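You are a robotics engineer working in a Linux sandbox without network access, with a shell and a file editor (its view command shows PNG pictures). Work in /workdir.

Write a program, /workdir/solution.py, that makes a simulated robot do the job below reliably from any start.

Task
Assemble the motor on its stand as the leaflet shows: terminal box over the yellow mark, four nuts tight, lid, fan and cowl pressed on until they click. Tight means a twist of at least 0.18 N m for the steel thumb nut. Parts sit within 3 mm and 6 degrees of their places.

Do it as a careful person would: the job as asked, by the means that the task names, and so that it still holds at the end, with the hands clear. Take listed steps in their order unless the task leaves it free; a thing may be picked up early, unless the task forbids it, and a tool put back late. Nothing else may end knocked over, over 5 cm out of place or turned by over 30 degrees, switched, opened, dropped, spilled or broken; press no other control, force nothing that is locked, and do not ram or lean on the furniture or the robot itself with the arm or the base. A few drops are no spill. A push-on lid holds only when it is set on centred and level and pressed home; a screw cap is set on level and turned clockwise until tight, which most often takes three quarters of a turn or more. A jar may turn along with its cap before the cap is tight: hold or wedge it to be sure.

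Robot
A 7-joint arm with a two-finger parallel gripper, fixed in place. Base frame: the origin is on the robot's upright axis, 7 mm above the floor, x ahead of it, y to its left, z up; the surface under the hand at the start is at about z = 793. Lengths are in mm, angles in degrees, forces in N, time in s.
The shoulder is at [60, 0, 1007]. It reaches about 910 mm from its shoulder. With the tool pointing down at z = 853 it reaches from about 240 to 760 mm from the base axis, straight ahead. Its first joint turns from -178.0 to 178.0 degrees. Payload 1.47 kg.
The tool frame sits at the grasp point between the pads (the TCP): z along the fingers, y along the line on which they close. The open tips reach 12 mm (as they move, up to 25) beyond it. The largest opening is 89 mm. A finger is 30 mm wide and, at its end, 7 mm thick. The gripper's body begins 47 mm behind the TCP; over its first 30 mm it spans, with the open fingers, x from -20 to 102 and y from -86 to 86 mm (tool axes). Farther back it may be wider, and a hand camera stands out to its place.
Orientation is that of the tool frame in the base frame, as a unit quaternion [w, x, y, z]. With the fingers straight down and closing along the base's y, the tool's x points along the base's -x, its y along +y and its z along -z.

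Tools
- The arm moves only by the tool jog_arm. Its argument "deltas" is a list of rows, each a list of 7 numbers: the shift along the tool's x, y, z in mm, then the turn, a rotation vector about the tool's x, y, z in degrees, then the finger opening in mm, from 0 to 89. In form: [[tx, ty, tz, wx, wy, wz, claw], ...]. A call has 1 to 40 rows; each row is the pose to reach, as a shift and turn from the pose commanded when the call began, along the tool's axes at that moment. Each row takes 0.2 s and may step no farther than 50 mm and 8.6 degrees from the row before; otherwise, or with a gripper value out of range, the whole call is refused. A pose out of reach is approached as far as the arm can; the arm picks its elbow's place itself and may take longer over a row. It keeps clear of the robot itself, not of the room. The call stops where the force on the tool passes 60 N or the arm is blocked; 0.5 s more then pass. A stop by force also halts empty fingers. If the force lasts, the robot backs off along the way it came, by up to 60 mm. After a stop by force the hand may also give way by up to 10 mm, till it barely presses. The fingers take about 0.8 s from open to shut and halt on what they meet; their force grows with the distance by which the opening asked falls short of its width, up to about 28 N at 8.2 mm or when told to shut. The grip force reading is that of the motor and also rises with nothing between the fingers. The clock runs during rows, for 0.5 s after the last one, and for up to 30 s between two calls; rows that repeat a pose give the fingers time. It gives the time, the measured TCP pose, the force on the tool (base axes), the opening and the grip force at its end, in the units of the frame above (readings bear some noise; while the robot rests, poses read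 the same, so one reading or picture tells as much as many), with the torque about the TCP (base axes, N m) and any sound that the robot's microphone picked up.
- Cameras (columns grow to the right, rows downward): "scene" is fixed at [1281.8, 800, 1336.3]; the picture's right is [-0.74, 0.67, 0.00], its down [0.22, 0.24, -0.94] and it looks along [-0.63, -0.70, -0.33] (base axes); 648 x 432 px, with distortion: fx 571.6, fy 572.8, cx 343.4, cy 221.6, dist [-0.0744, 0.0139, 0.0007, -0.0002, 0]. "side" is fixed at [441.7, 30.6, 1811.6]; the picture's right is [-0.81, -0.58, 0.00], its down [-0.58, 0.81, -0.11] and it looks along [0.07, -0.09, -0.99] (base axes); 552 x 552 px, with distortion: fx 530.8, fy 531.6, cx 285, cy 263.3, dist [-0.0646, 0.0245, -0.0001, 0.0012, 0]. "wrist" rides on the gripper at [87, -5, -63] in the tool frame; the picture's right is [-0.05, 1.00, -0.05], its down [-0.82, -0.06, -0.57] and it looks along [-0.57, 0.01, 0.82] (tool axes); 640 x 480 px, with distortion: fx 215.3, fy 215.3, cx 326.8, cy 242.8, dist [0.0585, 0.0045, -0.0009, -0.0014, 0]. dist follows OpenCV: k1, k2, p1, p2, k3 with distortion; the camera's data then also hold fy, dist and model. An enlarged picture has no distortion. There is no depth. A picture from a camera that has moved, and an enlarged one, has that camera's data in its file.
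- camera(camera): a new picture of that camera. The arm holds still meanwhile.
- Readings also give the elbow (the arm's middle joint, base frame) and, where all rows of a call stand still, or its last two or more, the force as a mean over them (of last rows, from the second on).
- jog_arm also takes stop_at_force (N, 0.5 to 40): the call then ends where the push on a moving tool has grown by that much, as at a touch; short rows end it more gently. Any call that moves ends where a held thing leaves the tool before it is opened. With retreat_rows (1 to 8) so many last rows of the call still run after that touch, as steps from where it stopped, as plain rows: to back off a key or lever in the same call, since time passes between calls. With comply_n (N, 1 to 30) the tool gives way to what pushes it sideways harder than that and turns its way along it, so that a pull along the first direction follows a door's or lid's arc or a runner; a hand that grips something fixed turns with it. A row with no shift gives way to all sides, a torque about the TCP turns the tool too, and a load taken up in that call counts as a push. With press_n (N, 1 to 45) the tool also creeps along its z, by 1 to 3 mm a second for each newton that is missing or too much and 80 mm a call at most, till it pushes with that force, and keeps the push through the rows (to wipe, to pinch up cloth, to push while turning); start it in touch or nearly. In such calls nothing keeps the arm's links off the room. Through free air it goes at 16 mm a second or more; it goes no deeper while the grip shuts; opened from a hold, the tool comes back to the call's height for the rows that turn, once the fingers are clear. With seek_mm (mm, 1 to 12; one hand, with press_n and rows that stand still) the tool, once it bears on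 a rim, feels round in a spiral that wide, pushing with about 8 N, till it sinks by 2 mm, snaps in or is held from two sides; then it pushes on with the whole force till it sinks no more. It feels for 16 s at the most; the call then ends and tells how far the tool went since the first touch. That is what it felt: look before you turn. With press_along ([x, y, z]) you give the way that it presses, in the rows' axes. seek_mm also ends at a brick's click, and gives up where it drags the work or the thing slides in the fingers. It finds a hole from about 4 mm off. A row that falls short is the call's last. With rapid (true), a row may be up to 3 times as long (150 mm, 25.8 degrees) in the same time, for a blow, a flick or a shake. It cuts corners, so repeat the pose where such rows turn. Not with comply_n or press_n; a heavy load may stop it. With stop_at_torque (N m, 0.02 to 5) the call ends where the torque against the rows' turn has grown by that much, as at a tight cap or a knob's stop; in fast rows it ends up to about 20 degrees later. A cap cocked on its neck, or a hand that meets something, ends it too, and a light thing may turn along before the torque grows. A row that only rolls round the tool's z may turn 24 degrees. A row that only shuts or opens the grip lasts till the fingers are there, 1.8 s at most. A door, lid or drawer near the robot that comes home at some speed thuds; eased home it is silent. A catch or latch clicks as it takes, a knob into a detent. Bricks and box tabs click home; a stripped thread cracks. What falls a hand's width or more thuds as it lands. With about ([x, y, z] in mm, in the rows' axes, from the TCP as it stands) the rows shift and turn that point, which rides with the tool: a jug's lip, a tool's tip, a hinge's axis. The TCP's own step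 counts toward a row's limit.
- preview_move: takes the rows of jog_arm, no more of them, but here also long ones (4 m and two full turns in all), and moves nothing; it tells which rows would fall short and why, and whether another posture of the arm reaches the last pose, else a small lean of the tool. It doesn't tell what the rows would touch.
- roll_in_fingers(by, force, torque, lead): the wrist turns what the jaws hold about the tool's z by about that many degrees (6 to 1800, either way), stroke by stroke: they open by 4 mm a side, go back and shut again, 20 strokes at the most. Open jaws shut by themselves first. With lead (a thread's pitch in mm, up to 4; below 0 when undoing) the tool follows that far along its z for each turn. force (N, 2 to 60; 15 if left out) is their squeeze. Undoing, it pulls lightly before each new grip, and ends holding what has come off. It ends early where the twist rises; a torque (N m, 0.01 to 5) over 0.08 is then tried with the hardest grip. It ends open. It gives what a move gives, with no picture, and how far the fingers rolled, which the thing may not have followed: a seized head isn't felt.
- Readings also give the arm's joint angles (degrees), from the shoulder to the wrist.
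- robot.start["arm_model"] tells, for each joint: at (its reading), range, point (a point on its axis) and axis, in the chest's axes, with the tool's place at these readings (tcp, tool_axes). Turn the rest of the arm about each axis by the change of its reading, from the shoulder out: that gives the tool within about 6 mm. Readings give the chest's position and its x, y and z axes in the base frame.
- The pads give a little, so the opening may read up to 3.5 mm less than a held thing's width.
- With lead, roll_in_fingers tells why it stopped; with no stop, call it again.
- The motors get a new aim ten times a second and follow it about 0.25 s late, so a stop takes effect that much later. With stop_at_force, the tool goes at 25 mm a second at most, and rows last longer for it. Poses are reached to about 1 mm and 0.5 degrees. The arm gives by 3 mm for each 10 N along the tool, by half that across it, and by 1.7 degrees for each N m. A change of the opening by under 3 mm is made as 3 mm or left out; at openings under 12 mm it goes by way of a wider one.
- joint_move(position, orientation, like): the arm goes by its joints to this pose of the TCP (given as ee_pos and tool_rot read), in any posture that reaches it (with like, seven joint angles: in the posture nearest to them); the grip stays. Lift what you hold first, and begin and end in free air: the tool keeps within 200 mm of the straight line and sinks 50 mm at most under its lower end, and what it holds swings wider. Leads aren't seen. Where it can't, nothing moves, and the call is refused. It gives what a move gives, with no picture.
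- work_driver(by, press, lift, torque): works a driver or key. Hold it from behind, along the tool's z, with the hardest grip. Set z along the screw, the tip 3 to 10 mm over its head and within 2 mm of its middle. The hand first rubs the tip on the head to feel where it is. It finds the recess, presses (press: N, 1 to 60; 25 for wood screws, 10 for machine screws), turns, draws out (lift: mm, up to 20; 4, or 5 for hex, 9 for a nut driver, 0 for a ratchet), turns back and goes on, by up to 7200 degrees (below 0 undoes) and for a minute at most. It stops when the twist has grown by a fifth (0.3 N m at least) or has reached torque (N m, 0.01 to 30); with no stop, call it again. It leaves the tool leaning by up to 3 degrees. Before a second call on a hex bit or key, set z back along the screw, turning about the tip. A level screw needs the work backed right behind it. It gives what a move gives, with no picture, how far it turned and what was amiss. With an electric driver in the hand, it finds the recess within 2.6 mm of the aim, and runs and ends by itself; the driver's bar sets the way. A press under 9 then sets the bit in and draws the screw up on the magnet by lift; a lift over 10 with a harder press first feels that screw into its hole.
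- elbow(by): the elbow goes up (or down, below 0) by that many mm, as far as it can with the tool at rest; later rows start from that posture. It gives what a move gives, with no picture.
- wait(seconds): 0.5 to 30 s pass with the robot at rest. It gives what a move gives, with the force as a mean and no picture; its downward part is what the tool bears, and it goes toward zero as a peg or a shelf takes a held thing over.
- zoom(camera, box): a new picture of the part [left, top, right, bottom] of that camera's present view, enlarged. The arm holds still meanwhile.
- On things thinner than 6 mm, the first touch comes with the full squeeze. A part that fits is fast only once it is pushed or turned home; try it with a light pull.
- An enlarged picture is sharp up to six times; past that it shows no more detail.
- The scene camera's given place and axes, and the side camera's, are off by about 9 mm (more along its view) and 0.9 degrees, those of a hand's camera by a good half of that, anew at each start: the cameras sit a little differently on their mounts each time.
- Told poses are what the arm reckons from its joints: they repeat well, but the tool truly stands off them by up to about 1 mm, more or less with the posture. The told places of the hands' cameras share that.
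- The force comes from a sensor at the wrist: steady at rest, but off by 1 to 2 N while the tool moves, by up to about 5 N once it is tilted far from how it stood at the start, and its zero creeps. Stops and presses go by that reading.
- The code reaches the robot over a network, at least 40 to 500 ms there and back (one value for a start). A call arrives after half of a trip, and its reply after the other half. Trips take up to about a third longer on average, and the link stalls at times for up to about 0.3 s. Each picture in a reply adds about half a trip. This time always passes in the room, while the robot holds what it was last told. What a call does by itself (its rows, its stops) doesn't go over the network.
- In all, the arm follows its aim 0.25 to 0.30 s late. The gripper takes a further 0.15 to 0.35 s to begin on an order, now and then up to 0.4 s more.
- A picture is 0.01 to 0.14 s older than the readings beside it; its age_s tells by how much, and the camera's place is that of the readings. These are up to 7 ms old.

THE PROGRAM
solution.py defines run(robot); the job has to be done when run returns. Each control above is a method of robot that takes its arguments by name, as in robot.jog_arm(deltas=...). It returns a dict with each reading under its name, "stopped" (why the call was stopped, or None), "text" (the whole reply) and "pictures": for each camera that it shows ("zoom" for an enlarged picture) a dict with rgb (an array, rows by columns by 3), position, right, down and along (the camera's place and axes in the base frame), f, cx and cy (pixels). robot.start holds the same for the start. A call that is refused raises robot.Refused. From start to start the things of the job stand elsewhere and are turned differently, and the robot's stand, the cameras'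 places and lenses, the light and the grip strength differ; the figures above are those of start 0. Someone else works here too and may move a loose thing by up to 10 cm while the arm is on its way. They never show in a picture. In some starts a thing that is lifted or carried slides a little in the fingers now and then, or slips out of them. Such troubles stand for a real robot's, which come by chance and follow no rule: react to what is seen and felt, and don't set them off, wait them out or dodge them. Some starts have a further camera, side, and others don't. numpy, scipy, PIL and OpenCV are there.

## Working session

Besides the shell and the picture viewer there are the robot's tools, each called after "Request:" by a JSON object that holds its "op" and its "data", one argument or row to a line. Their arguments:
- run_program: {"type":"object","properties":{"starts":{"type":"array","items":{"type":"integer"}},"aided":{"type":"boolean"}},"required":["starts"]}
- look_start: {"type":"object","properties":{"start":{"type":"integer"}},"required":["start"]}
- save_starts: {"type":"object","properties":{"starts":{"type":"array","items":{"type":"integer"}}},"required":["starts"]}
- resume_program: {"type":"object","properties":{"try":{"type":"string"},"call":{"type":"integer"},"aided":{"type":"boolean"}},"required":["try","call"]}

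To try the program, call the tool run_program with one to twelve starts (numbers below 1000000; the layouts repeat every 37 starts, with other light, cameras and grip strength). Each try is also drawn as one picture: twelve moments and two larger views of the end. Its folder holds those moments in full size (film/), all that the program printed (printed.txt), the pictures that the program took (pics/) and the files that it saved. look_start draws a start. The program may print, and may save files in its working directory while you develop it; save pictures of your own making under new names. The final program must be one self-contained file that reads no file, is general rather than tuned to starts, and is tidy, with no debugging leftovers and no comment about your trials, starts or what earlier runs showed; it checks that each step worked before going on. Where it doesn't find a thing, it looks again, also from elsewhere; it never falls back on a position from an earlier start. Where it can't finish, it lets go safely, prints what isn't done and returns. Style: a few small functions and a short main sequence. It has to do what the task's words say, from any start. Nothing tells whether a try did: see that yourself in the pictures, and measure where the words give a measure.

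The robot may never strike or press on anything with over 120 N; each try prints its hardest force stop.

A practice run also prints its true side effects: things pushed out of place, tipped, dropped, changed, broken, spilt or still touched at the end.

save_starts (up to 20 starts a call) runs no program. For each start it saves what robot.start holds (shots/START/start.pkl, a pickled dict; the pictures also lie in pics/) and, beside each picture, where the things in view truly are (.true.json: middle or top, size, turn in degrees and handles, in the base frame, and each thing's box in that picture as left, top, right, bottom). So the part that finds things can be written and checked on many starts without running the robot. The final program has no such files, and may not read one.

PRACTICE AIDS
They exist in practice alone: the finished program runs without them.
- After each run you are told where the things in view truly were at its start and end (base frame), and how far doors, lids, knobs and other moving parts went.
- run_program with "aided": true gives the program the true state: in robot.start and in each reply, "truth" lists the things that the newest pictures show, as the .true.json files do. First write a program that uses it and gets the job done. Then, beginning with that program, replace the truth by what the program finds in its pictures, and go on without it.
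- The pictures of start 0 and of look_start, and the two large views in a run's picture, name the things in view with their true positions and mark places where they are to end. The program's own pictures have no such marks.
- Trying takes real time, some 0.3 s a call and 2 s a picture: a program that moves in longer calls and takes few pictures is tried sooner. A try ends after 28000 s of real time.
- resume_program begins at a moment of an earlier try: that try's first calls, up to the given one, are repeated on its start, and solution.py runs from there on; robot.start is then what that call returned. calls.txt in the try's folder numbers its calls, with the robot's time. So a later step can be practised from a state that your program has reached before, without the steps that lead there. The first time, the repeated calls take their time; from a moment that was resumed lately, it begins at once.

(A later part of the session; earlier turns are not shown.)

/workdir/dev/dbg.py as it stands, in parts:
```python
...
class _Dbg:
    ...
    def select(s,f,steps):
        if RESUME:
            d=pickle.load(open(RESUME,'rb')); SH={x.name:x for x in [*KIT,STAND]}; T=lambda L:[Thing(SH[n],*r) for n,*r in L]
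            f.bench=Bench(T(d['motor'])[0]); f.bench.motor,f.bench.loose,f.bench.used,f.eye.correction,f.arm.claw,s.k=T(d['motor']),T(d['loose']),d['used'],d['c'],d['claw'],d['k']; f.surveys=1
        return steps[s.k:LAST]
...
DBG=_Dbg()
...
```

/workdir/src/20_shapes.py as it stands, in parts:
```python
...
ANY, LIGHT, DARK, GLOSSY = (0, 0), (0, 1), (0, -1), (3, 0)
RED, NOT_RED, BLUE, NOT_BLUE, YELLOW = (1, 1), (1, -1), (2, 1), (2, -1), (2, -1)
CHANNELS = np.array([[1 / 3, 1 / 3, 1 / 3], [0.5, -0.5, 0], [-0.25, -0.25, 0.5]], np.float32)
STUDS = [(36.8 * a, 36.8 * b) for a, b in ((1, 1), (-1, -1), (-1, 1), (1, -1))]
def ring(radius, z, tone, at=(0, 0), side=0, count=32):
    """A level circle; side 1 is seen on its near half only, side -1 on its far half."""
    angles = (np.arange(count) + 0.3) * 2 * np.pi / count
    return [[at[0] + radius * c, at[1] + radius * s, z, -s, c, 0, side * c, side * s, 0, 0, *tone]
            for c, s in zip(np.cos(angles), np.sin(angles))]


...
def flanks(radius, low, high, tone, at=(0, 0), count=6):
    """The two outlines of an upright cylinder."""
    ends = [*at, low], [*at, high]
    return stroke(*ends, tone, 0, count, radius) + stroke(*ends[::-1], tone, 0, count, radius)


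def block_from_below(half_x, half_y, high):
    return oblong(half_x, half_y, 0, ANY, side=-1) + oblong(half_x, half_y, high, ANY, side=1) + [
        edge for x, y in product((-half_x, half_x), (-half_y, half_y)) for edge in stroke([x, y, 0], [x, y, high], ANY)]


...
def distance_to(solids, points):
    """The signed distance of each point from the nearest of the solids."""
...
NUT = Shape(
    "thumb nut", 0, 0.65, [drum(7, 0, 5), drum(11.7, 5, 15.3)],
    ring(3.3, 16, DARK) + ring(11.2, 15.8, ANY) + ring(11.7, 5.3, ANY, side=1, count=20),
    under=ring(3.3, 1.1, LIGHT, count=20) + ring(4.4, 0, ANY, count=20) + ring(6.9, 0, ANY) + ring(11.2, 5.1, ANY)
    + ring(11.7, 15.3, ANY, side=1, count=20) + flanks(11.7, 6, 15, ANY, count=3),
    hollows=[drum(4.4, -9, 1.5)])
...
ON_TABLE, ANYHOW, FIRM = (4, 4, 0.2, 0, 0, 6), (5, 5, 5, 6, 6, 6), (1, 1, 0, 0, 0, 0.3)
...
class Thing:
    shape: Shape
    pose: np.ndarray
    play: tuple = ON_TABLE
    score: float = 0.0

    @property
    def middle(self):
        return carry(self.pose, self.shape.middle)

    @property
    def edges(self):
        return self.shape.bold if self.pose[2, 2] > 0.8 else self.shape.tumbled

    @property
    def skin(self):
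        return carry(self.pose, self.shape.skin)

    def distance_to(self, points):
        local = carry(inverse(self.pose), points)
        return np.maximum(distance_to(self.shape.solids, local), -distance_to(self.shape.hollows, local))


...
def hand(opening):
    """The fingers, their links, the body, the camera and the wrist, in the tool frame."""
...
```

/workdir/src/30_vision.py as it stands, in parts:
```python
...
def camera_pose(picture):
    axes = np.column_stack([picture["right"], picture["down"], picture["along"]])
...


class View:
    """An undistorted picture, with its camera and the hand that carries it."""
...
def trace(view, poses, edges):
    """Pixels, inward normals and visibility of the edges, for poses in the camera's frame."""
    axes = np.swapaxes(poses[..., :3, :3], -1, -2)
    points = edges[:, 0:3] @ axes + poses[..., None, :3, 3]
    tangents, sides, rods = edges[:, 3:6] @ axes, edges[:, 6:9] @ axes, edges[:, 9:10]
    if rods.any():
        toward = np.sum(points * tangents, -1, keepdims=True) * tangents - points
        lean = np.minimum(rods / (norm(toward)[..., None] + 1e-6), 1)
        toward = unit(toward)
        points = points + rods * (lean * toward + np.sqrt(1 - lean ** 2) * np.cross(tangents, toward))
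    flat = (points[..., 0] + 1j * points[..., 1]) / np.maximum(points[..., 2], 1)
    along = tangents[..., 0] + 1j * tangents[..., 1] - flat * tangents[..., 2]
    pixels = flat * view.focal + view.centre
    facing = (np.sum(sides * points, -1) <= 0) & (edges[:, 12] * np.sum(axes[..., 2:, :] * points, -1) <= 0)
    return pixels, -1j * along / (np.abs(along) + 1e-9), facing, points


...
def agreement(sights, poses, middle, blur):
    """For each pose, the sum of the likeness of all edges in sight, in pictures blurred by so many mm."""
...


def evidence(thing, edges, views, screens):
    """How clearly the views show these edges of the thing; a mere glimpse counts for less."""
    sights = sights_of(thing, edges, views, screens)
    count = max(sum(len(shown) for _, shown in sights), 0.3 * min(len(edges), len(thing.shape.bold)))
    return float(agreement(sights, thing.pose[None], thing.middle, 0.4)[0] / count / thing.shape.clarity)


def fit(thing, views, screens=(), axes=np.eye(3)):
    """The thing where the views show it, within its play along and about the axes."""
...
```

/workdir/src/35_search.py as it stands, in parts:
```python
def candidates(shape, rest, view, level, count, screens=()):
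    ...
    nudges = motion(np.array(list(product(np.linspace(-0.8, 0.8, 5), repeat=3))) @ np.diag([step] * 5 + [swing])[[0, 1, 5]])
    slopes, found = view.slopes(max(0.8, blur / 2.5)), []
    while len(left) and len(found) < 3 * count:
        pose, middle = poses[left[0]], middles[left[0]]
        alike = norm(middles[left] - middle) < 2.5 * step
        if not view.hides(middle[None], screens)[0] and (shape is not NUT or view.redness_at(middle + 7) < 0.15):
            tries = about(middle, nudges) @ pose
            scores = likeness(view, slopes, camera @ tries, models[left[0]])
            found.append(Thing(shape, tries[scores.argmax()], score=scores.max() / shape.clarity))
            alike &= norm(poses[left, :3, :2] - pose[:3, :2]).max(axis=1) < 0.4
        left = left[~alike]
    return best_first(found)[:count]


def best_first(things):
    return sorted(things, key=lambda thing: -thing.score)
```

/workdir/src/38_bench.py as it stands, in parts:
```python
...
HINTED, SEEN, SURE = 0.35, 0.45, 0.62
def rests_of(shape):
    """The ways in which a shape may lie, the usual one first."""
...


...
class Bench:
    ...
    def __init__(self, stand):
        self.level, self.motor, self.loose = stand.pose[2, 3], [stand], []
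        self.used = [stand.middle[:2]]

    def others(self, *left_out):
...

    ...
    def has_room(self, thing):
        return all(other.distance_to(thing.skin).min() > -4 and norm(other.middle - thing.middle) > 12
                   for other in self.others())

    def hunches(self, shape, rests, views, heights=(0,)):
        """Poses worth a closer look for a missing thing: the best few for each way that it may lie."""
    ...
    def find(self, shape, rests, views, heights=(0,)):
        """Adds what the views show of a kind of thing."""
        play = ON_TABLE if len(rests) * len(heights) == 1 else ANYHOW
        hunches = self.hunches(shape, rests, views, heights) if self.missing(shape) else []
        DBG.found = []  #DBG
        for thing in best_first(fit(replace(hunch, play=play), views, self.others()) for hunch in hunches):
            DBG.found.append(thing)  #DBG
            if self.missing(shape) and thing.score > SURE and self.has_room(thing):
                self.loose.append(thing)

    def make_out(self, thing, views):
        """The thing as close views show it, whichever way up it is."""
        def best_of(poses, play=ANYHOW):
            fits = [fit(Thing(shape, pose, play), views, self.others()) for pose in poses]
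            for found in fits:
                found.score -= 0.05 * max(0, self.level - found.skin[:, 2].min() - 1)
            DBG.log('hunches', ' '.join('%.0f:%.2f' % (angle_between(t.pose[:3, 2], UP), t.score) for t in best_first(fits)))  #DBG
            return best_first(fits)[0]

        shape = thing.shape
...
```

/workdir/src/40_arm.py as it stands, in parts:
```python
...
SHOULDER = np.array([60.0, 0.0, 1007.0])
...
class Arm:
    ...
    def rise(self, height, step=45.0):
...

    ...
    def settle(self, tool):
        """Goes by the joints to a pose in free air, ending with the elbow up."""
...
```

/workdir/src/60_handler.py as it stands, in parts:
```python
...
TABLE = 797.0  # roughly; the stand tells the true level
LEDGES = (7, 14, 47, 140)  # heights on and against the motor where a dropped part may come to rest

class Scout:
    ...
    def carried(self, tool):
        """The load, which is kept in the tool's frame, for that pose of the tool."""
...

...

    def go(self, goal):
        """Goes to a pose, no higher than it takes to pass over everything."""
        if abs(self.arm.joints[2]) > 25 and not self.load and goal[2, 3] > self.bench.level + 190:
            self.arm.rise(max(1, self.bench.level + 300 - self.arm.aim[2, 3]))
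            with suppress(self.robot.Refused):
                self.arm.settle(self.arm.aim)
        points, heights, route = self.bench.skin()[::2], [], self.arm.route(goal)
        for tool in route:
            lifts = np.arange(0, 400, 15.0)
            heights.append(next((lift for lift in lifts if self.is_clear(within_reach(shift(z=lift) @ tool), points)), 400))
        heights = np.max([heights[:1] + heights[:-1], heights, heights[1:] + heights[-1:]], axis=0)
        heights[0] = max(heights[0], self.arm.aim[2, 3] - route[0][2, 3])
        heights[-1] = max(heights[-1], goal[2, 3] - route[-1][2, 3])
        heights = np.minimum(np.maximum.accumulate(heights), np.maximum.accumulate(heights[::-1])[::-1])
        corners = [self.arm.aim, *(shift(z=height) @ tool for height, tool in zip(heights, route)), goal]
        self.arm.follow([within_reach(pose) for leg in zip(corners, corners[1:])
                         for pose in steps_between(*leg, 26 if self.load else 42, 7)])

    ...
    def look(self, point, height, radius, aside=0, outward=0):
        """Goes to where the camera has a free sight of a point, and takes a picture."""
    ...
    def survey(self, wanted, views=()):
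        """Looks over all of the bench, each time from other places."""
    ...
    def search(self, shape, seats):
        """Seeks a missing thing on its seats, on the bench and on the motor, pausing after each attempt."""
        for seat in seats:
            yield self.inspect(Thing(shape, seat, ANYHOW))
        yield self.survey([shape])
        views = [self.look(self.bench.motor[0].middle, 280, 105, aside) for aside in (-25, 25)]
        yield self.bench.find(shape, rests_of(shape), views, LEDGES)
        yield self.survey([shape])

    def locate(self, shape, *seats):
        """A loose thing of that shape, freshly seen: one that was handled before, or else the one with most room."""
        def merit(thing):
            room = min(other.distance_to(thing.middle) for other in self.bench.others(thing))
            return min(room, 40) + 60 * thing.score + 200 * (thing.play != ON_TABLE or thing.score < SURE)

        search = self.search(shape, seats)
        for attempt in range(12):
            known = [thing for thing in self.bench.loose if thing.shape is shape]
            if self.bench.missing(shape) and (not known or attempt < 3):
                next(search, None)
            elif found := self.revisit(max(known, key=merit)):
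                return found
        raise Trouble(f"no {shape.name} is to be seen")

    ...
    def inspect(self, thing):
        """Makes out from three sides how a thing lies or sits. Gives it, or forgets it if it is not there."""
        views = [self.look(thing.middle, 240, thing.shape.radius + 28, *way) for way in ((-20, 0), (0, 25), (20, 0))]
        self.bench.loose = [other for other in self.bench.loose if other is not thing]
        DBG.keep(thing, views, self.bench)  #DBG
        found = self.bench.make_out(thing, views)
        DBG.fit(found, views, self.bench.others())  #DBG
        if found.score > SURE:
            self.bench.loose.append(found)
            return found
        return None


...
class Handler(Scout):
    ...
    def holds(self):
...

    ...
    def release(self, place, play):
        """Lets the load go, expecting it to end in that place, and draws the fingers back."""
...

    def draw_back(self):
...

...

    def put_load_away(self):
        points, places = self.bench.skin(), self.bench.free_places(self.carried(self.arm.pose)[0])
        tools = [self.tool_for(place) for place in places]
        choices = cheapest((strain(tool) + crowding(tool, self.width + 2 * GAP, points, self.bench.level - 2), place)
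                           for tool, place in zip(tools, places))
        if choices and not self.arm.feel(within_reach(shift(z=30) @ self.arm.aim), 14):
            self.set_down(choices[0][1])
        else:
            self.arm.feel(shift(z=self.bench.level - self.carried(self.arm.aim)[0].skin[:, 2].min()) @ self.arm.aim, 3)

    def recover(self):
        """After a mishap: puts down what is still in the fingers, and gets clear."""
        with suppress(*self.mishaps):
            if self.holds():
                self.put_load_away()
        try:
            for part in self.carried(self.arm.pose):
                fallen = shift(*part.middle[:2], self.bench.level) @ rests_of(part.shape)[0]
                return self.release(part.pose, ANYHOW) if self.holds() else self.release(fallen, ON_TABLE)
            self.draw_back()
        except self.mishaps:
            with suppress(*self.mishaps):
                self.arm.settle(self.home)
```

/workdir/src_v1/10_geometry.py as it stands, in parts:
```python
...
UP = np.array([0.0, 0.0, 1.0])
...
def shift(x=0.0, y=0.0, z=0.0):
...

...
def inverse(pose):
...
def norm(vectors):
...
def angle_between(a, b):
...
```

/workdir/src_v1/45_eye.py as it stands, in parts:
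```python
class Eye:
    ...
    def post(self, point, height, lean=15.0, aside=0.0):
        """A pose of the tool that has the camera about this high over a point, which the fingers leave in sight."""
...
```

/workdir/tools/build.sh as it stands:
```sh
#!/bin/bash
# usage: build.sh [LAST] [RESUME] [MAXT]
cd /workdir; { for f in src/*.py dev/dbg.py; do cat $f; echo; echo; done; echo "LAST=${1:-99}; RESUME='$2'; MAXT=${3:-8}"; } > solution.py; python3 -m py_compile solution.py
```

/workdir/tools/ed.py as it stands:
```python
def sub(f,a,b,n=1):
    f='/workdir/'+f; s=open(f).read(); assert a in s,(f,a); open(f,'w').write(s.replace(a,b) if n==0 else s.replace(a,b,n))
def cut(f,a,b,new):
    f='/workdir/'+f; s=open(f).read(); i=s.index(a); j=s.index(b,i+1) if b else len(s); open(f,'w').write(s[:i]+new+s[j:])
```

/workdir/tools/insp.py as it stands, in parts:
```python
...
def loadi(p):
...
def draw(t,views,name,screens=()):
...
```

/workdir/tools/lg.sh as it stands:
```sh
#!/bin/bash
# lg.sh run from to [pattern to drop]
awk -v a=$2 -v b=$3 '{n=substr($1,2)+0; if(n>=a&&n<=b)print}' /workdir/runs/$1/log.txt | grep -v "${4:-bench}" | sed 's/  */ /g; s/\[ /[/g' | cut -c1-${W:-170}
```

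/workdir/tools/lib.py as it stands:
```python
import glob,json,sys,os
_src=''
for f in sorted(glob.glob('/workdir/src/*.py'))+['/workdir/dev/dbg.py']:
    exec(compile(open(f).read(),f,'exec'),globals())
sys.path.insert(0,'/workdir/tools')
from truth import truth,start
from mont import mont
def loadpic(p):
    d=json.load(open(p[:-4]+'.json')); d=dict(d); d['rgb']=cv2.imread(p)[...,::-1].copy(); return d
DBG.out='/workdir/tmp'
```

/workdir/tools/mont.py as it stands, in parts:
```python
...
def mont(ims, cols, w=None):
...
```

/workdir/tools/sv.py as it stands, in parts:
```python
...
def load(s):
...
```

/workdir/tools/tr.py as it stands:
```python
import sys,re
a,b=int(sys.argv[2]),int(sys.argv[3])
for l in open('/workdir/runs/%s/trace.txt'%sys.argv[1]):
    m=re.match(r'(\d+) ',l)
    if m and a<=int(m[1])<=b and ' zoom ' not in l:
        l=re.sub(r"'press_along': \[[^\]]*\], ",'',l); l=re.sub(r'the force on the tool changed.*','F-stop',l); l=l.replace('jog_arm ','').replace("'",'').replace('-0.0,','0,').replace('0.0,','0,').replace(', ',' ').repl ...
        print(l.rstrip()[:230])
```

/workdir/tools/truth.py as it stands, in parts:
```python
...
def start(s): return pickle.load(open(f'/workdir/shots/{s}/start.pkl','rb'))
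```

```bash
cd /workdir && python3 tools/tr.py 040_start9 92 100 | cut -c1-200; python3 - <<'EOF'
import glob,re
for f in sorted(glob.glob('/workdir/runs/03[3789]_*/trace.txt')):
    J=[(int(l.split()[0]),eval(re.search(r' (\[-?\d+(, -?\d+){6}\])',l)[1])) for l in open(f) if ' o ' in l]
    print(f[14:26],len(J),'maxJ3',max(abs(j[2]) for _,j in J),'maxJ1',max(abs(j[0]) for _,j in J),'maxJ5',max(abs(j[4]) for _,j in J),'n>80',[c for c,j in J if abs(j[2])>80][:30:4],'settles',open(f).read().count('joint_move'))
EOF
python3 -c "
import pickle,glob
d=pickle.load(open(glob.glob('/workdir/shots/*/start.pkl')[0],'rb'));print([j['range'] for j in d['arm_model']['joints']] if 'joints' in d['arm_model'] else d['arm_model'])"
```

```text
93 {n: 8 d: [22.4 112.8 11.9 -20 15.1 -1.3 89.0]} -> 947.6 [546.4 2.9 964.6] F [0.5 0.5 0.4] [-0.03 0.08 -0.03] o 88.7 0.1 [100 34 -99 126 17 48 -2] {}
95 {n: 8 d: [-30.2 53.0 16.6 19.5 9.7 4.4 89.0]} -> 950.3 [513.9 -51.2 959.4] F [0 0.54 0.24] [-0.04 0.04 -0.02] o 88.7 0.0 [122 25 -129 143 37 33 -28] {}
97 {n: 8 d: [25.8 56.2 10.2 19.5 -9.7 4.4 89.0]} -> 953.0 [536.0 -110.2 962.0] F [0 0.6 0.2] [-0.06 -0.02 -0.03] o 88.7 0.1 [113 3 -135 124 32 53 -35] {}
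99 {n: 14 d: [72.0 -0.1 122.1 -11.4 -39.0 35.0 40.3]} -> 968.1 [639.6 -82.0 869.5] F [0.08 0.23 0.35] [-0.05 0.06 0.06] o 40.9 0.1 [152 -63 -145 43 -12 106 32] {}
033_start1/t 48 maxJ3 39 maxJ1 175 maxJ5 52 n>80 [] settles 1
033_start10/ 369 maxJ3 120 maxJ1 131 maxJ5 81 n>80 [259, 265, 334, 406, 474, 545, 551] settles 32
033_start11/ 482 maxJ3 48 maxJ1 90 maxJ5 108 n>80 [] settles 3
033_start12/ 343 maxJ3 41 maxJ1 94 maxJ5 30 n>80 [] settles 3
033_start13/ 503 maxJ3 53 maxJ1 79 maxJ5 116 n>80 [] settles 3
033_start17/ 460 maxJ3 41 maxJ1 78 maxJ5 29 n>80 [] settles 1
033_start2/t 42 maxJ3 36 maxJ1 78 maxJ5 13 n>80 [] settles 1
033_start4/t 693 maxJ3 38 maxJ1 117 maxJ5 40 n>80 [] settles 4
033_start5/t 286 maxJ3 59 maxJ1 105 maxJ5 44 n>80 [] settles 24
033_start6/t 267 maxJ3 42 maxJ1 90 maxJ5 43 n>80 [] settles 38
033_start7/t 111 maxJ3 46 maxJ1 96 maxJ5 31 n>80 [] settles 3
033_start9/t 516 maxJ3 49 maxJ1 91 maxJ5 55 n>80 [] settles 2
037_start1/t 198 maxJ3 46 maxJ1 99 maxJ5 26 n>80 [] settles 3
037_start10/ 596 maxJ3 112 maxJ1 172 maxJ5 80 n>80 [177, 183, 189, 193, 197, 201, 205, 209] settles 9
037_start12/ 601 maxJ3 37 maxJ1 99 maxJ5 83 n>80 [] settles 6
037_start17/ 570 maxJ3 48 maxJ1 78 maxJ5 80 n>80 [] settles 3
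037_start5/t 684 maxJ3 48 maxJ1 82 maxJ5 33 n>80 [] settles 6
037_start7/t 227 maxJ3 76 maxJ1 131 maxJ5 57 n>80 [] settles 4
038_start9/t 121 maxJ3 153 maxJ1 132 maxJ5 75 n>80 [27, 32, 37, 43] settles 7
039_start9/t 22 maxJ3 143 maxJ1 127 maxJ5 65 n>80 [21] settles 1
{'at': [59.82, -6.45, 1.74, 94.45, 0.22, 92.0, -118.48], 'range': [[-175.0, 175.0], [-116.0, 118.0], [-175.0, 175.0], [-3.0, 181.0], [-175.0, 175.0], [-95.0, 178.0], [-175.0, 175.0]], 'point': [[60.0, 0.0, 0.0], [60.0, 0.0, 0.0], [43.4, -28.5, 291.1], [68.3, 17.4, 297.0], [229.8, 316.1, 386.4], [229.8, 316.1, 386.4], [266.0, 383.0, 289.4]], 'axis': [[0.0, 0.0, 1.0], [-0.8644, 0.5028, 0.0], [-0.0565, -0.0972, 0.9937], [-0.8792, 0.4765, -0.0034], [0.4761, 0.8787, 0.0349], [-0.8792, 0.4764, 0.0004], [-0.0003, 0.0002, -1.0]], 'slides': [False, False, False, False, False, False, False], 'tcp': [265.9, 383.0, 139.6], 'tool_axes': [[-1.0, -0.0005, 0.0003], [-0.0005, 1.0, 0.0002], [-0.0003, 0.0002, -1.0]]}
```

```bash
cd /workdir && cat > tmp/e.py <<'EOF'
exec(open('/workdir/tools/ed.py').read())
H='src/60_handler.py'
cut(H,'''    def go(self, goal):''','''        points, heights, route''','''    def unwind(self):
        """Sets the shoulder straight, high over the bench: it winds up where the upper arm stands upright."""
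        self.arm.rise(max(1, self.bench.level + 300 + 40 * bool(self.load) - self.arm.aim[2, 3]), 26)
        with suppress(self.robot.Refused):
            self.arm.settle(self.arm.aim)

    def go(self, goal):
        """Goes to a pose, no higher than it takes to pass over everything."""
        if abs(self.arm.joints[2]) > (70 if self.load else 45):
            self.unwind()
''')
sub(H,'''        views = [self.look(thing.middle, 240, thing.shape.radius + 28, *way) for way in ((-20, 0), (0, 25), (20, 0))]
        self.bench.loose = [other for other in self.bench.loose if other is not thing]
''','''        try:
            views = [self.look(thing.middle, 240, thing.shape.radius + 34, *way) for way in ((-20, 0), (0, 25), (20, 0))]
        finally:
            self.bench.loose = [other for other in self.bench.loose if other is not thing]
''')
cut(H,'''        with suppress(*self.mishaps):
            if self.holds():''','''        try:
            for part in''','''        for _ in range(2):
            with suppress(*self.mishaps):
                if self.holds():
                    if "at its end" in self.arm.text:
                        self.arm.settle(self.home)
                    self.put_load_away()
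''')
sub('src/38_bench.py','''        return all(other.distance_to(thing.skin).min() > -4 and norm(other.middle - thing.middle) > 12
                   for other in self.others())''','''        return norm((thing.middle - SHOULDER)[:2]) > 190 and all(
            other.distance_to(thing.skin).min() > -4 and norm(other.middle - thing.middle) > 12 for other in self.others())''')
sub('dev/dbg.py',"f.surveys=1","f.surveys=1; f.home=f.eye.post(f.bench.motor[0].pose[:3,3],470,20)")
EOF
python3 tmp/e.py; grep -h -B1 "left the tool" runs/0*/trace.txt | python3 -c "
import sys,re,numpy as np
L=[l for l in sys.stdin if 'left the' in l]
for l in L: print(re.search(r\"'n': (\d+)\",l)[1], re.search(r'in row (\d+)',l) and re.search(r'in row (\d+)',l)[1], re.search(r'-> [\d.]+ (\[.*?\])',l)[1],end='; ')
"; ls runs/040_start9/st*; tools/build.sh 99 /workdir/runs/040_start9/st05_c92.pkl 10
```

```text
12 2 [260.8, 529.0, 962.7]; 5 5 [619.1, -274.4, 843.4]; 30 20 [283.8, 475.2, 964.8]; 25 8 [421.6, 273.3, 849.8]; 12 9 [339.0, 212.0, 916.2]; 18 16 [579.7, 319.0, 1027.6]; 25 11 [540.6, 393.4, 971.7]; 38 6 [65.9, 503.5, 914.3]; 34 11 [136.6, 498.1, 920.7]; 32 4 [90.2, 576.3, 849.5]; 21 5 [424.7, 544.8, 848.5]; 21 13 [531.8, 249.5, 967.0]; 19 4 [571.9, 171.3, 993.0]; 40 9 [438.8, 135.7, 918.4]; 25 14 [501.7, 333.4, 921.8]; 26 20 [480.3, 435.9, 870.9]; runs/040_start9/st03_c24.pkl
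runs/040_start9/st04_c51.pkl
runs/040_start9/st05_c92.pkl
```

Request:
{"op": "resume_program", "data": {
  "try": "040_start9",
  "call": 333
}}

```text
start 9: the program ran to its end; ended at 2006 s after 432 calls; force stops 0; side effects: none; picture: runs/041_start9/film.png
truly, at the start (base frame, mm): ball bearing middle [411.0, 111.0, 799.0], turned -117.0 degrees; ball bearing middle [398.0, 385.0, 799.0], turned 76.0 degrees; stator middle [604.0, 277.0, 835.0], turned -69.0 degrees; rotor middle [458.0, 220.0, 813.0], turned 135.0 degrees; end shield middle [597.0, -40.0, 804.0], turned 158.0 degrees; terminal board middle [732.0, 315.0, 805.0], turned -35.0 degrees; steel thumb nut middle [622.0, 361.0, 803.0], turned -63.0 degrees; steel thumb nut middle [625.0, -134.0, 803.0], turned 143.0 degrees; steel thumb nut middle [696.0, 133.0, 803.0], turned 163.0 degrees; steel thumb nut middle [453.0, -49.0, 803.0], turned -42.0 degrees; terminal box lid middle [377.0, 222.0, 808.0], turned 143.0 degrees; cooling fan middle [513.0, -152.0, 807.0], turned 12.0 degrees; fan cowl middle [726.0, -56.0, 814.0], turned -5.0 degrees; motor stand middle [593.0, 111.0, 867.0], turned -97.0 degrees
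truly, at the end (base frame, mm): ball bearing middle [593.0, 110.0, 915.0], turned -29.0 degrees; stator middle [578.0, 113.0, 883.0], turned -98.0 degrees; rotor middle [594.0, 110.0, 886.0], turned -136.0 degrees; end shield middle [594.0, 110.0, 925.0], turned -8.0 degrees; terminal board middle [542.0, 118.0, 899.0], turned 82.0 degrees; steel thumb nut middle [563.0, 152.0, 937.0], turned -126.0 degrees; steel thumb nut middle [644.0, -89.0, 807.0], turned 79.0 degrees; steel thumb nut middle [625.0, 69.0, 937.0], turned 112.0 degrees; steel thumb nut middle [636.0, 141.0, 937.0], turned -52.0 degrees; terminal box lid middle [542.0, 118.0, 902.0], turned -98.0 degrees; cooling fan middle [558.0, -114.0, 809.0], turned -117.0 degrees; fan cowl middle [507.0, -31.0, 830.0], turned 71.0 degrees
TROUBLE step 12 call 408: the arm did not get through <run_nut_on fetch find locate revisit inspect look go follow>
TROUBLE step 12 call 410: the arm did not get through <run_nut_on find locate search inspect look go unwind rise follow>
TROUBLE step 12 call 412: the arm did not get through <run_nut_on find locate search inspect look go unwind rise follow>
TROUBLE step 12 call 414: the arm did not get through <run_nut_on find locate search inspect look go unwind rise follow>
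TROUBLE step 12 call 416: the arm did not get through <run_nut_on find locate search inspect look go unwind rise follow>
TROUBLE step 12 call 418: the arm did not get through <run_nut_on find locate search inspect look go unwind rise follow>
TROUBLE step 12 call 420: the arm did not get through <run_nut_on find locate search inspect look go unwind rise follow>
TROUBLE step 12 call 422: the arm did not get through <run_nut_on find locate search inspect look go unwind rise follow>
Stopped because the arm did not get through. Not done: thumb nut, tightening the nuts, cooling fan, fan cowl
steps 12 sim 2006 real 1566
```

```bash
cd /workdir && grep "PLAN aside\|PLAN.*none" runs/041_start9/log.txt | sed 's/  */ /g'; W=230 tools/lg.sh 041_start9 375 412 "STEP\|take$\|hunches\|bench" ; python3 tools/tr.py 041_start9 398 414 | cut -c1-190
```

```text
[9] PLAN seat on stator terminal box lid none
[9] PLAN aside terminal box lid w 32.3 tilt -52 cost 30.1 r559 att [ 19. 33. -29.] bend 107 -> r640 att [-52. 1. -92.] bend 83 tip 0
[65] PLAN seat on stand rotor none
[154] PLAN seat on stand end shield none
[154] PLAN aside end shield w 66 tilt 116 cost 94.9 r504 att [-64. 1. -92.] bend 84 -> r530 att [ 0. 41. 0.] bend 115 tip 75
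[358] PLAN seat on stand thumb nut none
[358] PLAN aside thumb nut w 23.7 tilt 124 cost 114.1 r554 att [ 48. 32. 123.] bend 111 -> r605 att [ 0. 17. 0.] bend 83 tip 107
[379] fit070 thumb nut [638.76 -102.88 808.55] yaw 168.0 tilt 94.6 score 0.40 revisit
[385] fit071 thumb nut [548.91 85.01 970.85] yaw -97.7 tilt 0.0 score 0.23 search
[408] ! jog_arm {'out of reach, approached as far as the arm can': "row 12 (row 12: the arm would meet the robot's body; short by 9.0 mm and 2.0 degrees)"}
[408] TROUBLE step 12 call 408: the arm did not get through <run_nut_on fetch find locate revisit inspect look go follow> 
[410] ! jog_arm {'out of reach, approached as far as the arm can': "row 1 (row 1: the arm would meet the robot's body; short by 21.0 mm and 0.0 degrees)"}
[410] TROUBLE step 12 call 410: the arm did not get through <run_nut_on find locate search inspect look go unwind rise follow> 
[411] ! jog_arm {'out of reach, approached as far as the arm can': "row 1 (row 1: the arm would meet the robot's body; short by 14.0 mm and 0.0 degrees)"}
[412] ! jog_arm {'out of reach, approached as far as the arm can': "row 1 (row 1: the arm would meet the robot's body; short by 21.0 mm and 0.0 degrees)"}
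[412] TROUBLE step 12 call 412: the arm did not get through <run_nut_on find locate search inspect look go unwind rise follow> 
399 {n: 11 d: [-19.2 -261.8 75.0 7.4 -9.8 -20.5 89.0]} -> 1959.5 [632.4 349.0 1115.5] F [-0.04 0.48 0.1] [0 -0.01 0.01] o 88.7 0.2 [24 37 0 47 22 86 -16] {}
401 {n: 9 d: [-173.7 -35.0 -41.5 1.0 -2.9 -2.8 89.0]} -> 1962.4 [477.6 252.8 1117.1] F [-0.31 -0.04 -0.13] [0.01 0.01 0.03] o 88.3 0.0 [22 -4 -1 101 23 78 -27] {}
403 {n: 9 d: [-14.9 -62.8 49.2 -0.4 -36.1 -3.2 89.0]} -> 1965.3 [421.8 302.2 1087.2] F [0.16 -0.03 0.06] [0.02 0.06 0.01] o 88.3 0.1 [30 23 6 67 9 115 -15] {}
405 {n: 27 d: [-401.0 -432.2 376.9 -45.5 -14.1 -85.7 89.0]} -> 1976.0 [-269.8 220.7 1016.6] F [-0.48 0.41 -0.07] [-0.01 0.03 -0.01] o 88.7 0.1 [70 42 100 103 -31 104 31] {}
407 {n: 5 d: [-26.3 0.1 -73.5 0 0 0 89.0]} -> 1984.5 [-269.1 220.4 1095.1] F [0.1 0.2 -0.3] [-0.01 0 0.0] o 88.7 0.0 [76 42 104 90 -31 117 33] {}
408 {n: 24 d: [-301.4 -271.4 249.0 -41.5 12.0 -64.7 89.0]} -> 1988.7 [-180.4 -18.0 960.7] F [-0.3 0.3 -0.2] [0 -0.07 0.0] o 88.7 0.1 [111 92 125 133 -46 132 82] {out of reach approached as f
409 {n: 5 d: [0 0 -55.0 0 0 0 89.0]} -> 1990.5 [-200.4 -27.6 1011.8] F [0.1 0.2 -0.1] [0 0 0.01] o 88.7 0.0 [114 82 127 123 -41 131 79] {}
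410 {n: 5 d: [-29.5 15.7 -76.9 0 0 0 89.0]} -> 1991.4 [-200.3 -27.5 1011.5] F [0 0.3 -0.5] [0 -0.04 0.0] o 88.7 0.1 [114 82 127 123 -41 131 79] {out of reach approached as far as the arm can
411 {n: 5 d: [0 0 -55.0 0 0 0 89.0]} -> 1992.3 [-200.3 -27.5 1011.6] F [0.2 0.4 0.0] [-0.02 0.02 0.0] o 88.7 0.0 [114 82 127 123 -41 131 79] {out of reach approached as far as the arm can: "
412 {n: 5 d: [-29.4 15.5 -76.7 0 0 0 89.0]} -> 1993.5 [-200.3 -27.5 1011.6] F [0 0.4 0.1] [-0.02 -0.01 0.0] o 88.7 0.1 [114 82 127 123 -41 131 79] {out of reach approached as far as the arm 
413 {n: 5 d: [0 0 -55.0 0 0 0 89.0]} -> 1994.5 [-200.3 -27.5 1011.6] F [-0.1 0.2 -0.3] [0.01 -0.05 0.0] o 88.7 0.0 [114 82 127 123 -41 131 79] {out of reach approached as far as the arm can:
414 {n: 5 d: [-29.4 15.5 -76.7 0 0 0 89.0]} -> 1995.6 [-200.3 -27.5 1011.6] F [-0.1 0.4 0.1] [-0.03 -0.02 -0.01] o 88.7 0.0 [114 82 127 123 -41 131 79] {out of reach approached as far as the
```

```bash
cd /workdir && cat > tmp/t.py <<'EOF'
exec(open('/workdir/tools/insp.py').read())
t,b,V=loadi('041_start9/insp_c379'); DBG.log=print; f=b.make_out(t,V); print(f.middle)
cv2.imwrite('/workdir/tmp/a.jpg',mont([cv2.imread(x) for x in draw(f,V,'n')]+[v.picture['rgb'][...,::-1] for v in V],3,500))
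EOF
rm -f tmp/a.jpg; python3 tmp/t.py
```

```text
hunches 90:0.40 95:0.39 176:0.33 177:0.27 90:0.25 1:0.22 47:0.18 178:0.10 86:0.08 49:-0.08 50:-0.12 3:-0.30
hunches 95:0.40 95:0.40 87:0.38
[640.35 -95.42 807.94]
```

View /workdir/tmp/a.jpg

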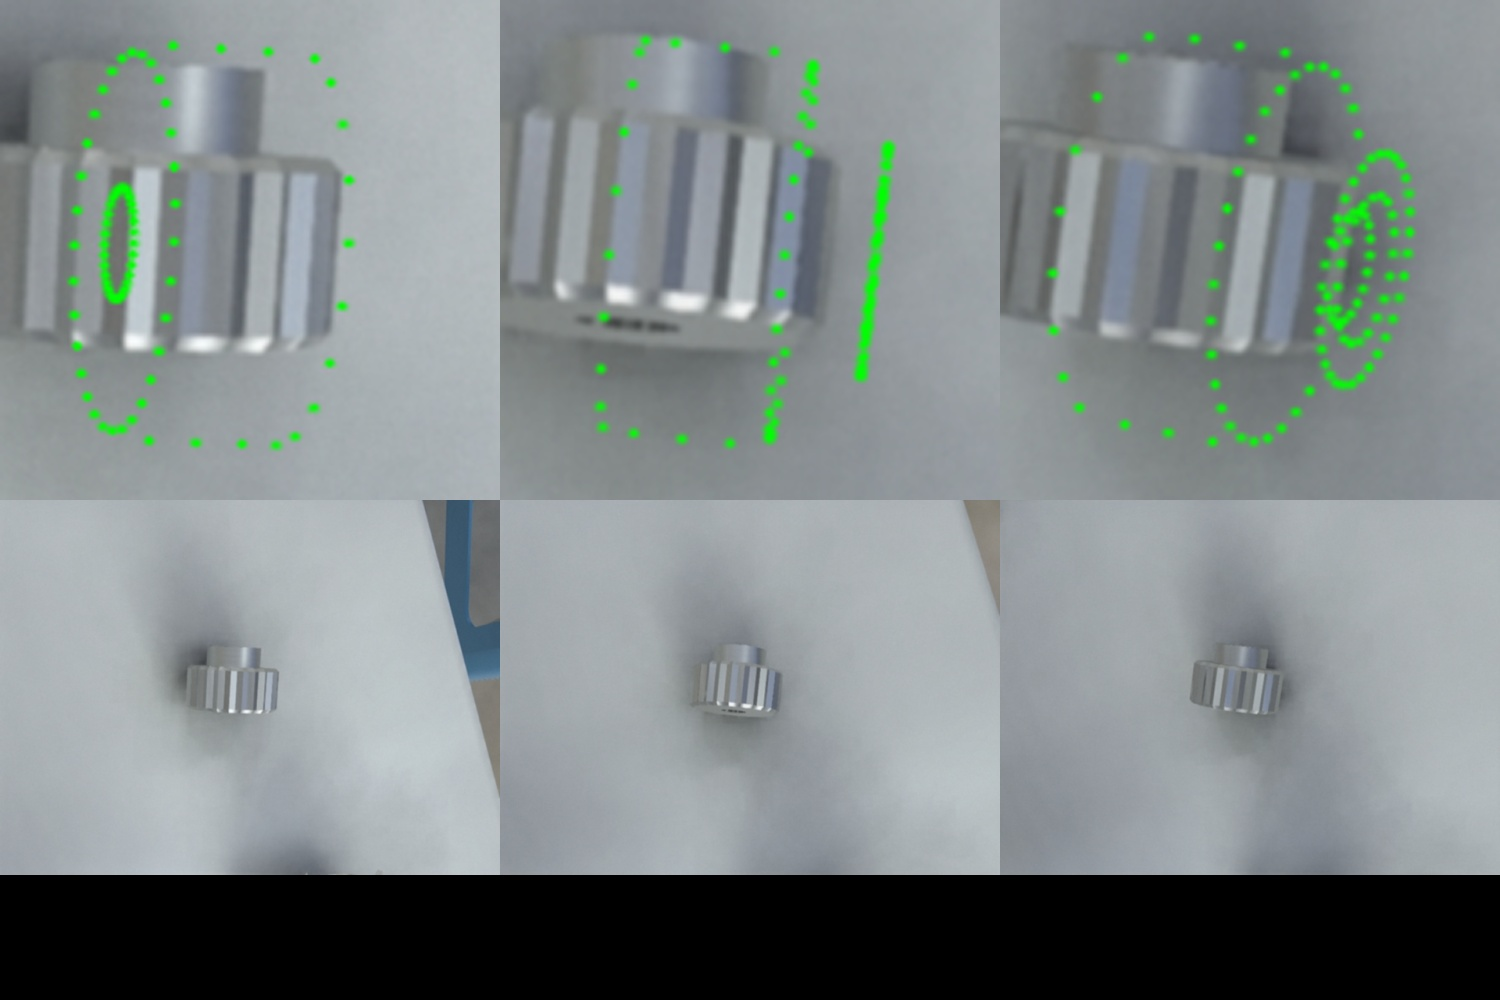

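```bash
cd /workdir && cat > tmp/e.py <<'EOF'
exec(open('/workdir/tools/ed.py').read())
S='src/20_shapes.py'
sub(S,"+ ring(11.7, 15.3, ANY, side=1, count=20) + flanks(11.7, 6, 15, ANY, count=3),",
"""+ ring(11.7, 15.5, ANY, side=1, count=20) + ring(7, 0, ANY, side=1, count=14) + flanks(7, 0.5, 4.5, ANY, count=3)
    + flanks(11.8, 6, 15, ANY, count=4) + knurl(11.7, 8.5) + knurl(11.7, 12.5),""")
sub(S,'''def block_from_below''','''def knurl(radius, z):
    return [[*edge[:3], *UP, *edge[6:]] for edge in ring(radius, z, ANY, side=1, count=27)]


def block_from_below''')
sub('src/30_vision.py','''    facing = (np.sum(sides * points, -1) <= 0) & (edges[:, 12] * np.sum(axes[..., 2:, :] * points, -1) <= 0)
''','''    facing = np.sum(sides * points, -1) <= 0
    if edges[:, 12].any():
        grazing = np.abs(edges[:, 12]) * (0.2 - 0.4 * norm(edges[:, 6:9])) * points[..., 2]
        facing &= edges[:, 12] * np.sum(axes[..., 2:, :] * points, -1) <= -grazing
''')
sub('src/38_bench.py','''        return norm((thing.middle - SHOULDER)[:2]) > 190 and all(
            other.distance_to(thing.skin).min() > -4 and norm(other.middle - thing.middle) > 12 for other in self.others())''',
'''        if norm((thing.middle - SHOULDER)[:2]) < 190 or norm(thing.middle - self.motor[0].middle) > 480:
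            return False
        return all(other.distance_to(thing.skin).min() > -4 and norm(other.middle - thing.middle) > 12
                   for other in self.others())''')
H='src/60_handler.py'
cut(H,'    def recover(self):',None,'''    def let_go(self):
        if self.load is None:
            return self.draw_back()
        part = self.carried(self.arm.pose)[0]
        if self.holds():
            return self.release(part.pose, ANYHOW)
        return self.release(shift(*part.middle[:2], self.bench.level) @ rests_of(part.shape)[0], ON_TABLE)

    def recover(self):
        """After a mishap: puts down what is still in the fingers, and gets clear."""
        for action in (self.put_load_away, self.put_load_away, self.let_go):
            jammed = "out of reach" in self.arm.text
            with suppress(*self.mishaps):
                action()
            if jammed and "out of reach" in self.arm.text:
                with suppress(*self.mishaps):
                    self.arm.settle(self.home)
''')
EOF
python3 tmp/e.py; ls runs/041_start9/pics | tail -30 | head -8; cat tools/sv.py | head -20; python3 tools/insp1.py runs/041_start9/insp_c{379,358}.pkl runs/038_start9/insp_c{44,26,9,84,147,168}.pkl runs/037_start7/insp_c{259,274}.pkl
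```

```text
770_zoom.json
770_zoom.png
774_zoom.json
774_zoom.png
776_zoom.json
776_zoom.png
778_zoom.json
778_zoom.png
exec(open('/workdir/tools/lib.py').read())
SV={int(p.split('start')[1].split('/')[0]):p for p in glob.glob('/workdir/runs/01[56]_start*/survey.pkl')}
NAMES={'ball bearing':BEARING,'stator':STATOR,'rotor':ROTOR,'end shield':SHIELD,'terminal board':BOARD,'steel thumb nut':NUT,'terminal box lid':LID,'cooling fan':FAN,'fan cowl':COWL,'motor stand':STAND}
def load(s):
    d=pickle.load(open(SV[s],'rb'))
    d['V']=[View(x['pic'],d['c'],Thing(hand(round(x['opening'])),x['pose'])) for x in d['D']]
    d['SV']=[v for v,x in zip(d['V'],d['D']) if x['tag']=='survey']
    d['T']=truth(s)
    return d
def crop(v,sh,P,txt='',size=150):
    u=v.project(carry(P,sh.middle)); h=(sh.radius+6)*v.scale_at(carry(P,sh.middle)); k=size/2/h
    M=np.array([[k,0,size/2-k*u.real],[0,k,size/2-k*u.imag]])
    im=cv2.warpAffine(v.picture['rgb'][...,::-1],M,(size,size),flags=cv2.INTER_CUBIC)
    for _,e in sights_of(Thing(sh,P),sh.edges,[v],[]):
        for w in (trace(v,inverse(v.pose)@P,e)[0]-u)*k+size/2*(1+1j): cv2.circle(im,(int(w.real*16),int(w.imag*16)),8,(0,255,0),-1,cv2.LINE_AA,4)
    cv2.putText(im,txt,(2,11),0,0.38,(0,255,255),1,cv2.LINE_AA); return im
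def ortho(v,P,hx,hy,k=4,tick=10):
    X,Y=np.meshgrid(np.arange(-hx*k,hx*k)/k,-np.arange(-hy*k,hy*k)/k)
    u=v.project(carry(P,np.stack([X,Y,0*X],-1))); im=sample(v.picture['rgb'][...,::-1].copy(),u)
    for x in range(-hx//tick*tick,hx+1,tick):
041_start9/insp_c379 nut => 89:0.68 z-0.4 | 89:0.70 92:0.68 96:0.64 88:0.59 171:0.30 173:0.29 | 90:0.68 92:0.50 88:0.38 9s
041_start9/insp_c358 nut => 177:0.67 z-0.4 | 178:0.68 179:0.66 178:0.66 2:0.53 2:0.52 2:0.51 | 178:0.67 3:0.48 3:0.48 10s
038_start9/insp_c44 nut => 179:0.66 z-0.4 | 179:0.66 180:0.66 179:0.65 2:0.48 39:0.43 1:0.40 | 179:0.66 1:0.39 1:0.39 10s
038_start9/insp_c26 nut => 48:0.86 z-1.0 | 48:0.87 48:0.86 48:0.86 49:0.84 2:0.31 167:0.30 | 48:0.86 136:0.31 134:0.27 11s
038_start9/insp_c9 nut => 0:0.96 z-0.4 | 2:0.96 2:0.96 1:0.96 1:0.95 39:0.52 46:0.50 | 2:0.96 178:0.43 177:0.42 | 0:0.96 10s
038_start9/insp_c84 board => 91:0.70 z-0.2 | 91:0.70 92:0.69 90:0.51 155:0.44 157:0.39 91:0.33 | 92:0.70 95:0.47 95:0.47 10s
038_start9/insp_c147 cowl => 89:0.77 z0.1 | 90:0.78 90:0.67 90:0.67 86:0.38 7:0.27 4:0.25 | 90:0.77 90:0.67 90:0.67 7s
038_start9/insp_c168 lid => 89:1.09 z-0.4 | 90:1.10 90:1.09 89:1.00 89:1.00 89:0.67 89:0.61 | 90:1.09 89:1.00 89:1.00 10s
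037_start7/insp_c259 lid => 90:0.92 z-2.5 | 91:0.90 90:0.80 90:0.80 172:0.50 177:0.45 3:0.40 | 91:0.92 90:0.80 90:0.80 6s
037_start7/insp_c274 lid => 89:1.19 z-0.9 | 90:1.19 88:0.92 97:0.48 173:0.48 173:0.48 2:0.44 | 90:1.19 88:0.92 88:0.91 6s
```

```bash
cd /workdir && cat > tmp/e.py <<'EOF'
exec(open('/workdir/tools/ed.py').read())
sub('src/30_vision.py','(0.2 - 0.4 * norm(edges[:, 6:9]))','(0.12 - 0.3 * norm(edges[:, 6:9]))')
sub('src/30_vision.py','''    return float(agreement(sights, thing.pose[None], thing.middle, 0.4)[0] / count / thing.shape.clarity)''',
'''    return float(agreement(sights, thing.pose[None], thing.middle, 0.4)[0] / count / thing.clarity)''')
sub('src/20_shapes.py','''    @property
    def skin(self):''','''    @property
    def clarity(self):
        return self.shape.clarity * (1 if self.edges is self.shape.bold else 0.84)

    @property
    def skin(self):''')
sub('src/35_search.py','score=scores.max() / shape.clarity','score=scores.max() / model.clarity')
H='src/60_handler.py'
sub(H,'((-20, 0), (0, 25), (20, 0))','((-21, -7), (0, 25), (21, -7))')
sub(H,'''    def put_load_away(self):
''','''    def put_load_away(self):
        if not self.holds():
            return
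''')
EOF
python3 tmp/e.py; cat >> tools/insp.py <<'EOF'
def runviews(run,a,b,V0):
    import re
    c=inverse(V0.told)@V0.pose; m=inverse(V0.told)@V0.carrier.pose; out=[]
    for p in sorted(glob.glob('/workdir/runs/%s/pics/*_zoom.png'%run)):
        if a<=int(os.path.basename(p).split('_')[0])<=b:
            d=loadpic(p); out.append(View(d,c,Thing(hand(89),camera_pose(d)@m)))
    return out
EOF
cat > tmp/t.py <<'EOF'
exec(open('/workdir/tools/insp.py').read())
t,b,V=loadi('041_start9/insp_c379'); SV=runviews('041_start9',333+386,333+404,V[0]); print(len(SV))
for r in rests_of(NUT):
    t0=time.time(); L=list(b.loose); H=b.hunches(NUT,[r],SV); print('hunch',[(h.middle[:2].round(),round(h.score,2)) for h in H]); 
    print('  ',[(f.middle.round(),round(angle_between(f.pose[:3,2],UP)),round(f.score,2)) for f in (fit(replace(h,play=ANYHOW),SV,b.others()) for h in H)],time.time()-t0)
EOF
python3 tmp/t.py | sed 's/array//g; s/np.float32//g; s/  */ /g'
```

```text
0
hunch []
 [] 3.695487976074219e-05
hunch []
 [] 8.821487426757812e-06
hunch []
 [] 5.9604644775390625e-06
hunch []
 [] 4.291534423828125e-06
```

```bash
cd /workdir && ls runs/041_start9/pics/*.png | tail -22 | xargs -n1 basename | tr '\n' ' '; grep zoom runs/041_start9/trace.txt | tail -20 | cut -d' ' -f1 | tr '\n' ' '
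```

```text
746_zoom.png 748_zoom.png 750_zoom.png 752_zoom.png 757_zoom.png 761_zoom.png 768_zoom.png 770_zoom.png 774_zoom.png 776_zoom.png 778_zoom.png 780_zoom.png 783_zoom.png 785_zoom.png 787_zoom.png 789_zoom.png 791_zoom.png 793_zoom.png 795_zoom.png 798_zoom.png 800_zoom.png 802_zoom.png 356 358 362 366 373 375 379 381 383 385 388 390 392 394 396 398 400 402 404 406 
```

```bash
cd /workdir && sed -i 's/333+386,333+404/783,800/' tmp/t.py; python3 tmp/t.py | sed 's/array//g; s/np.float32//g; s/  */ /g'
```

```text
9
hunch [(([596., 429.]), np.float64(0.6)), (([ 418., -270.]), np.float64(0.53)), (([639., -91.]), np.float64(0.53)), (([598., 430.]), np.float64(0.51)), (([587., 438.]), np.float64(0.51))]
 [(([592., 435., 795.]), 5, 0.42), (([ 418., -271., 803.]), 2, 0.18), (([640., -93., 806.]), 3, 0.54), (([592., 436., 794.]), 8, 0.41), (([586., 439., 802.]), 4, 0.53)] 2.624823570251465
hunch [(([638., 466.]), np.float64(0.71)), (([613., 462.]), np.float64(0.66)), (([648., -90.]), np.float64(0.65)), (([640., -98.]), np.float64(0.64)), (([618., 443.]), np.float64(0.64))]
 [(([647., 466., 811.]), 40, 0.28), (([612., 462., 801.]), 48, 0.46), (([641., -96., 800.]), 51, 0.51), (([638., -96., 807.]), 41, 0.43), (([617., 445., 808.]), 47, 0.51)] 16.094273805618286
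hunch [(([631., 463.]), np.float64(0.82)), (([ 888., -219.]), np.float64(0.77)), (([ 888., -217.]), np.float64(0.74)), (([630., 460.]), np.float64(0.73)), (([640., -96.]), np.float64(0.72))]
 [(([631., 453., 807.]), 88, 0.31), (([ 888., -219., 806.]), 89, 0.38), (([ 882., -211., 804.]), 91, 0.16), (([628., 465., 803.]), 96, 0.49), (([641., -93., 802.]), 89, 0.57)] 14.446819543838501
hunch [(([639., -90.]), np.float64(0.59)), (([594., 497.]), np.float64(0.52)), (([519., 175.]), np.float64(0.51)), (([642., -92.]), np.float64(0.51)), (([610., 270.]), np.float64(0.5))]
 [(([641., -94., 812.]), 176, 0.52), (([595., 496., 805.]), 176, 0.44), (([518., 173., 803.]), 177, 0.28), (([641., -94., 813.]), 176, 0.54), (([619., 274., 807.]), 176, 0.06)] 4.05637526512146
```

```bash
cd /workdir && cat > tmp/e.py <<'EOF'
exec(open('/workdir/tools/ed.py').read())
B='src/38_bench.py'
sub(B,"        self.used = [stand.middle[:2]]\n","        self.used, self.suspects = [stand.middle[:2]], []\n")
sub(B,'''        """Adds what the views show of a kind of thing."""''','''        """Adds what the views show of a kind of thing, and notes what merely looks like it."""''')
sub(B,'''                self.loose.append(thing)
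''','''                self.loose.append(thing)
            elif thing.score > SEEN:
                self.suspects.append(thing)

    def likeliest_suspects(self, shape):
        suspects, self.suspects, kept = self.suspects, [], []
        for thing in best_first(suspects):
            if thing.shape is shape and self.has_room(thing) and all(norm(thing.middle - k.middle) > 25 for k in kept):
                kept.append(thing)
        return kept[:5]
''')
H='src/60_handler.py'
cut(H,'''        for seat in seats:
            yield self.inspect''','''    def locate(''','''        yield from map(self.inspect, self.bench.likeliest_suspects(shape)[:2])
        yield from (self.inspect(Thing(shape, seat, ANYHOW)) for seat in seats)
        yield self.survey([shape])
        yield from map(self.inspect, self.bench.likeliest_suspects(shape))
        views = [self.look(self.bench.motor[0].middle, 280, 105, *way) for way in SIDES]
        yield self.bench.find(shape, rests_of(shape), views, LEDGES)
        yield from map(self.inspect, self.bench.likeliest_suspects(shape))

''')
sub(H,"for way in ((-21, -7), (0, 25), (21, -7))]","for way in SIDES]")
sub(H,"LEDGES = (7, 14, 47, 140)","SIDES = ((-21, -7), (0, 25), (21, -7))  # leans of the hand, aside and outward, for a look from three sides\nLEDGES = (7, 14, 47, 140)")
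sub(H,"for attempt in range(12):","for attempt in range(24):")
EOF
python3 tmp/e.py; ls runs/041_start9/st12*; tools/build.sh 99 $(ls /workdir/runs/041_start9/st12*) 6
```

```text
runs/041_start9/st12_c350.pkl
```

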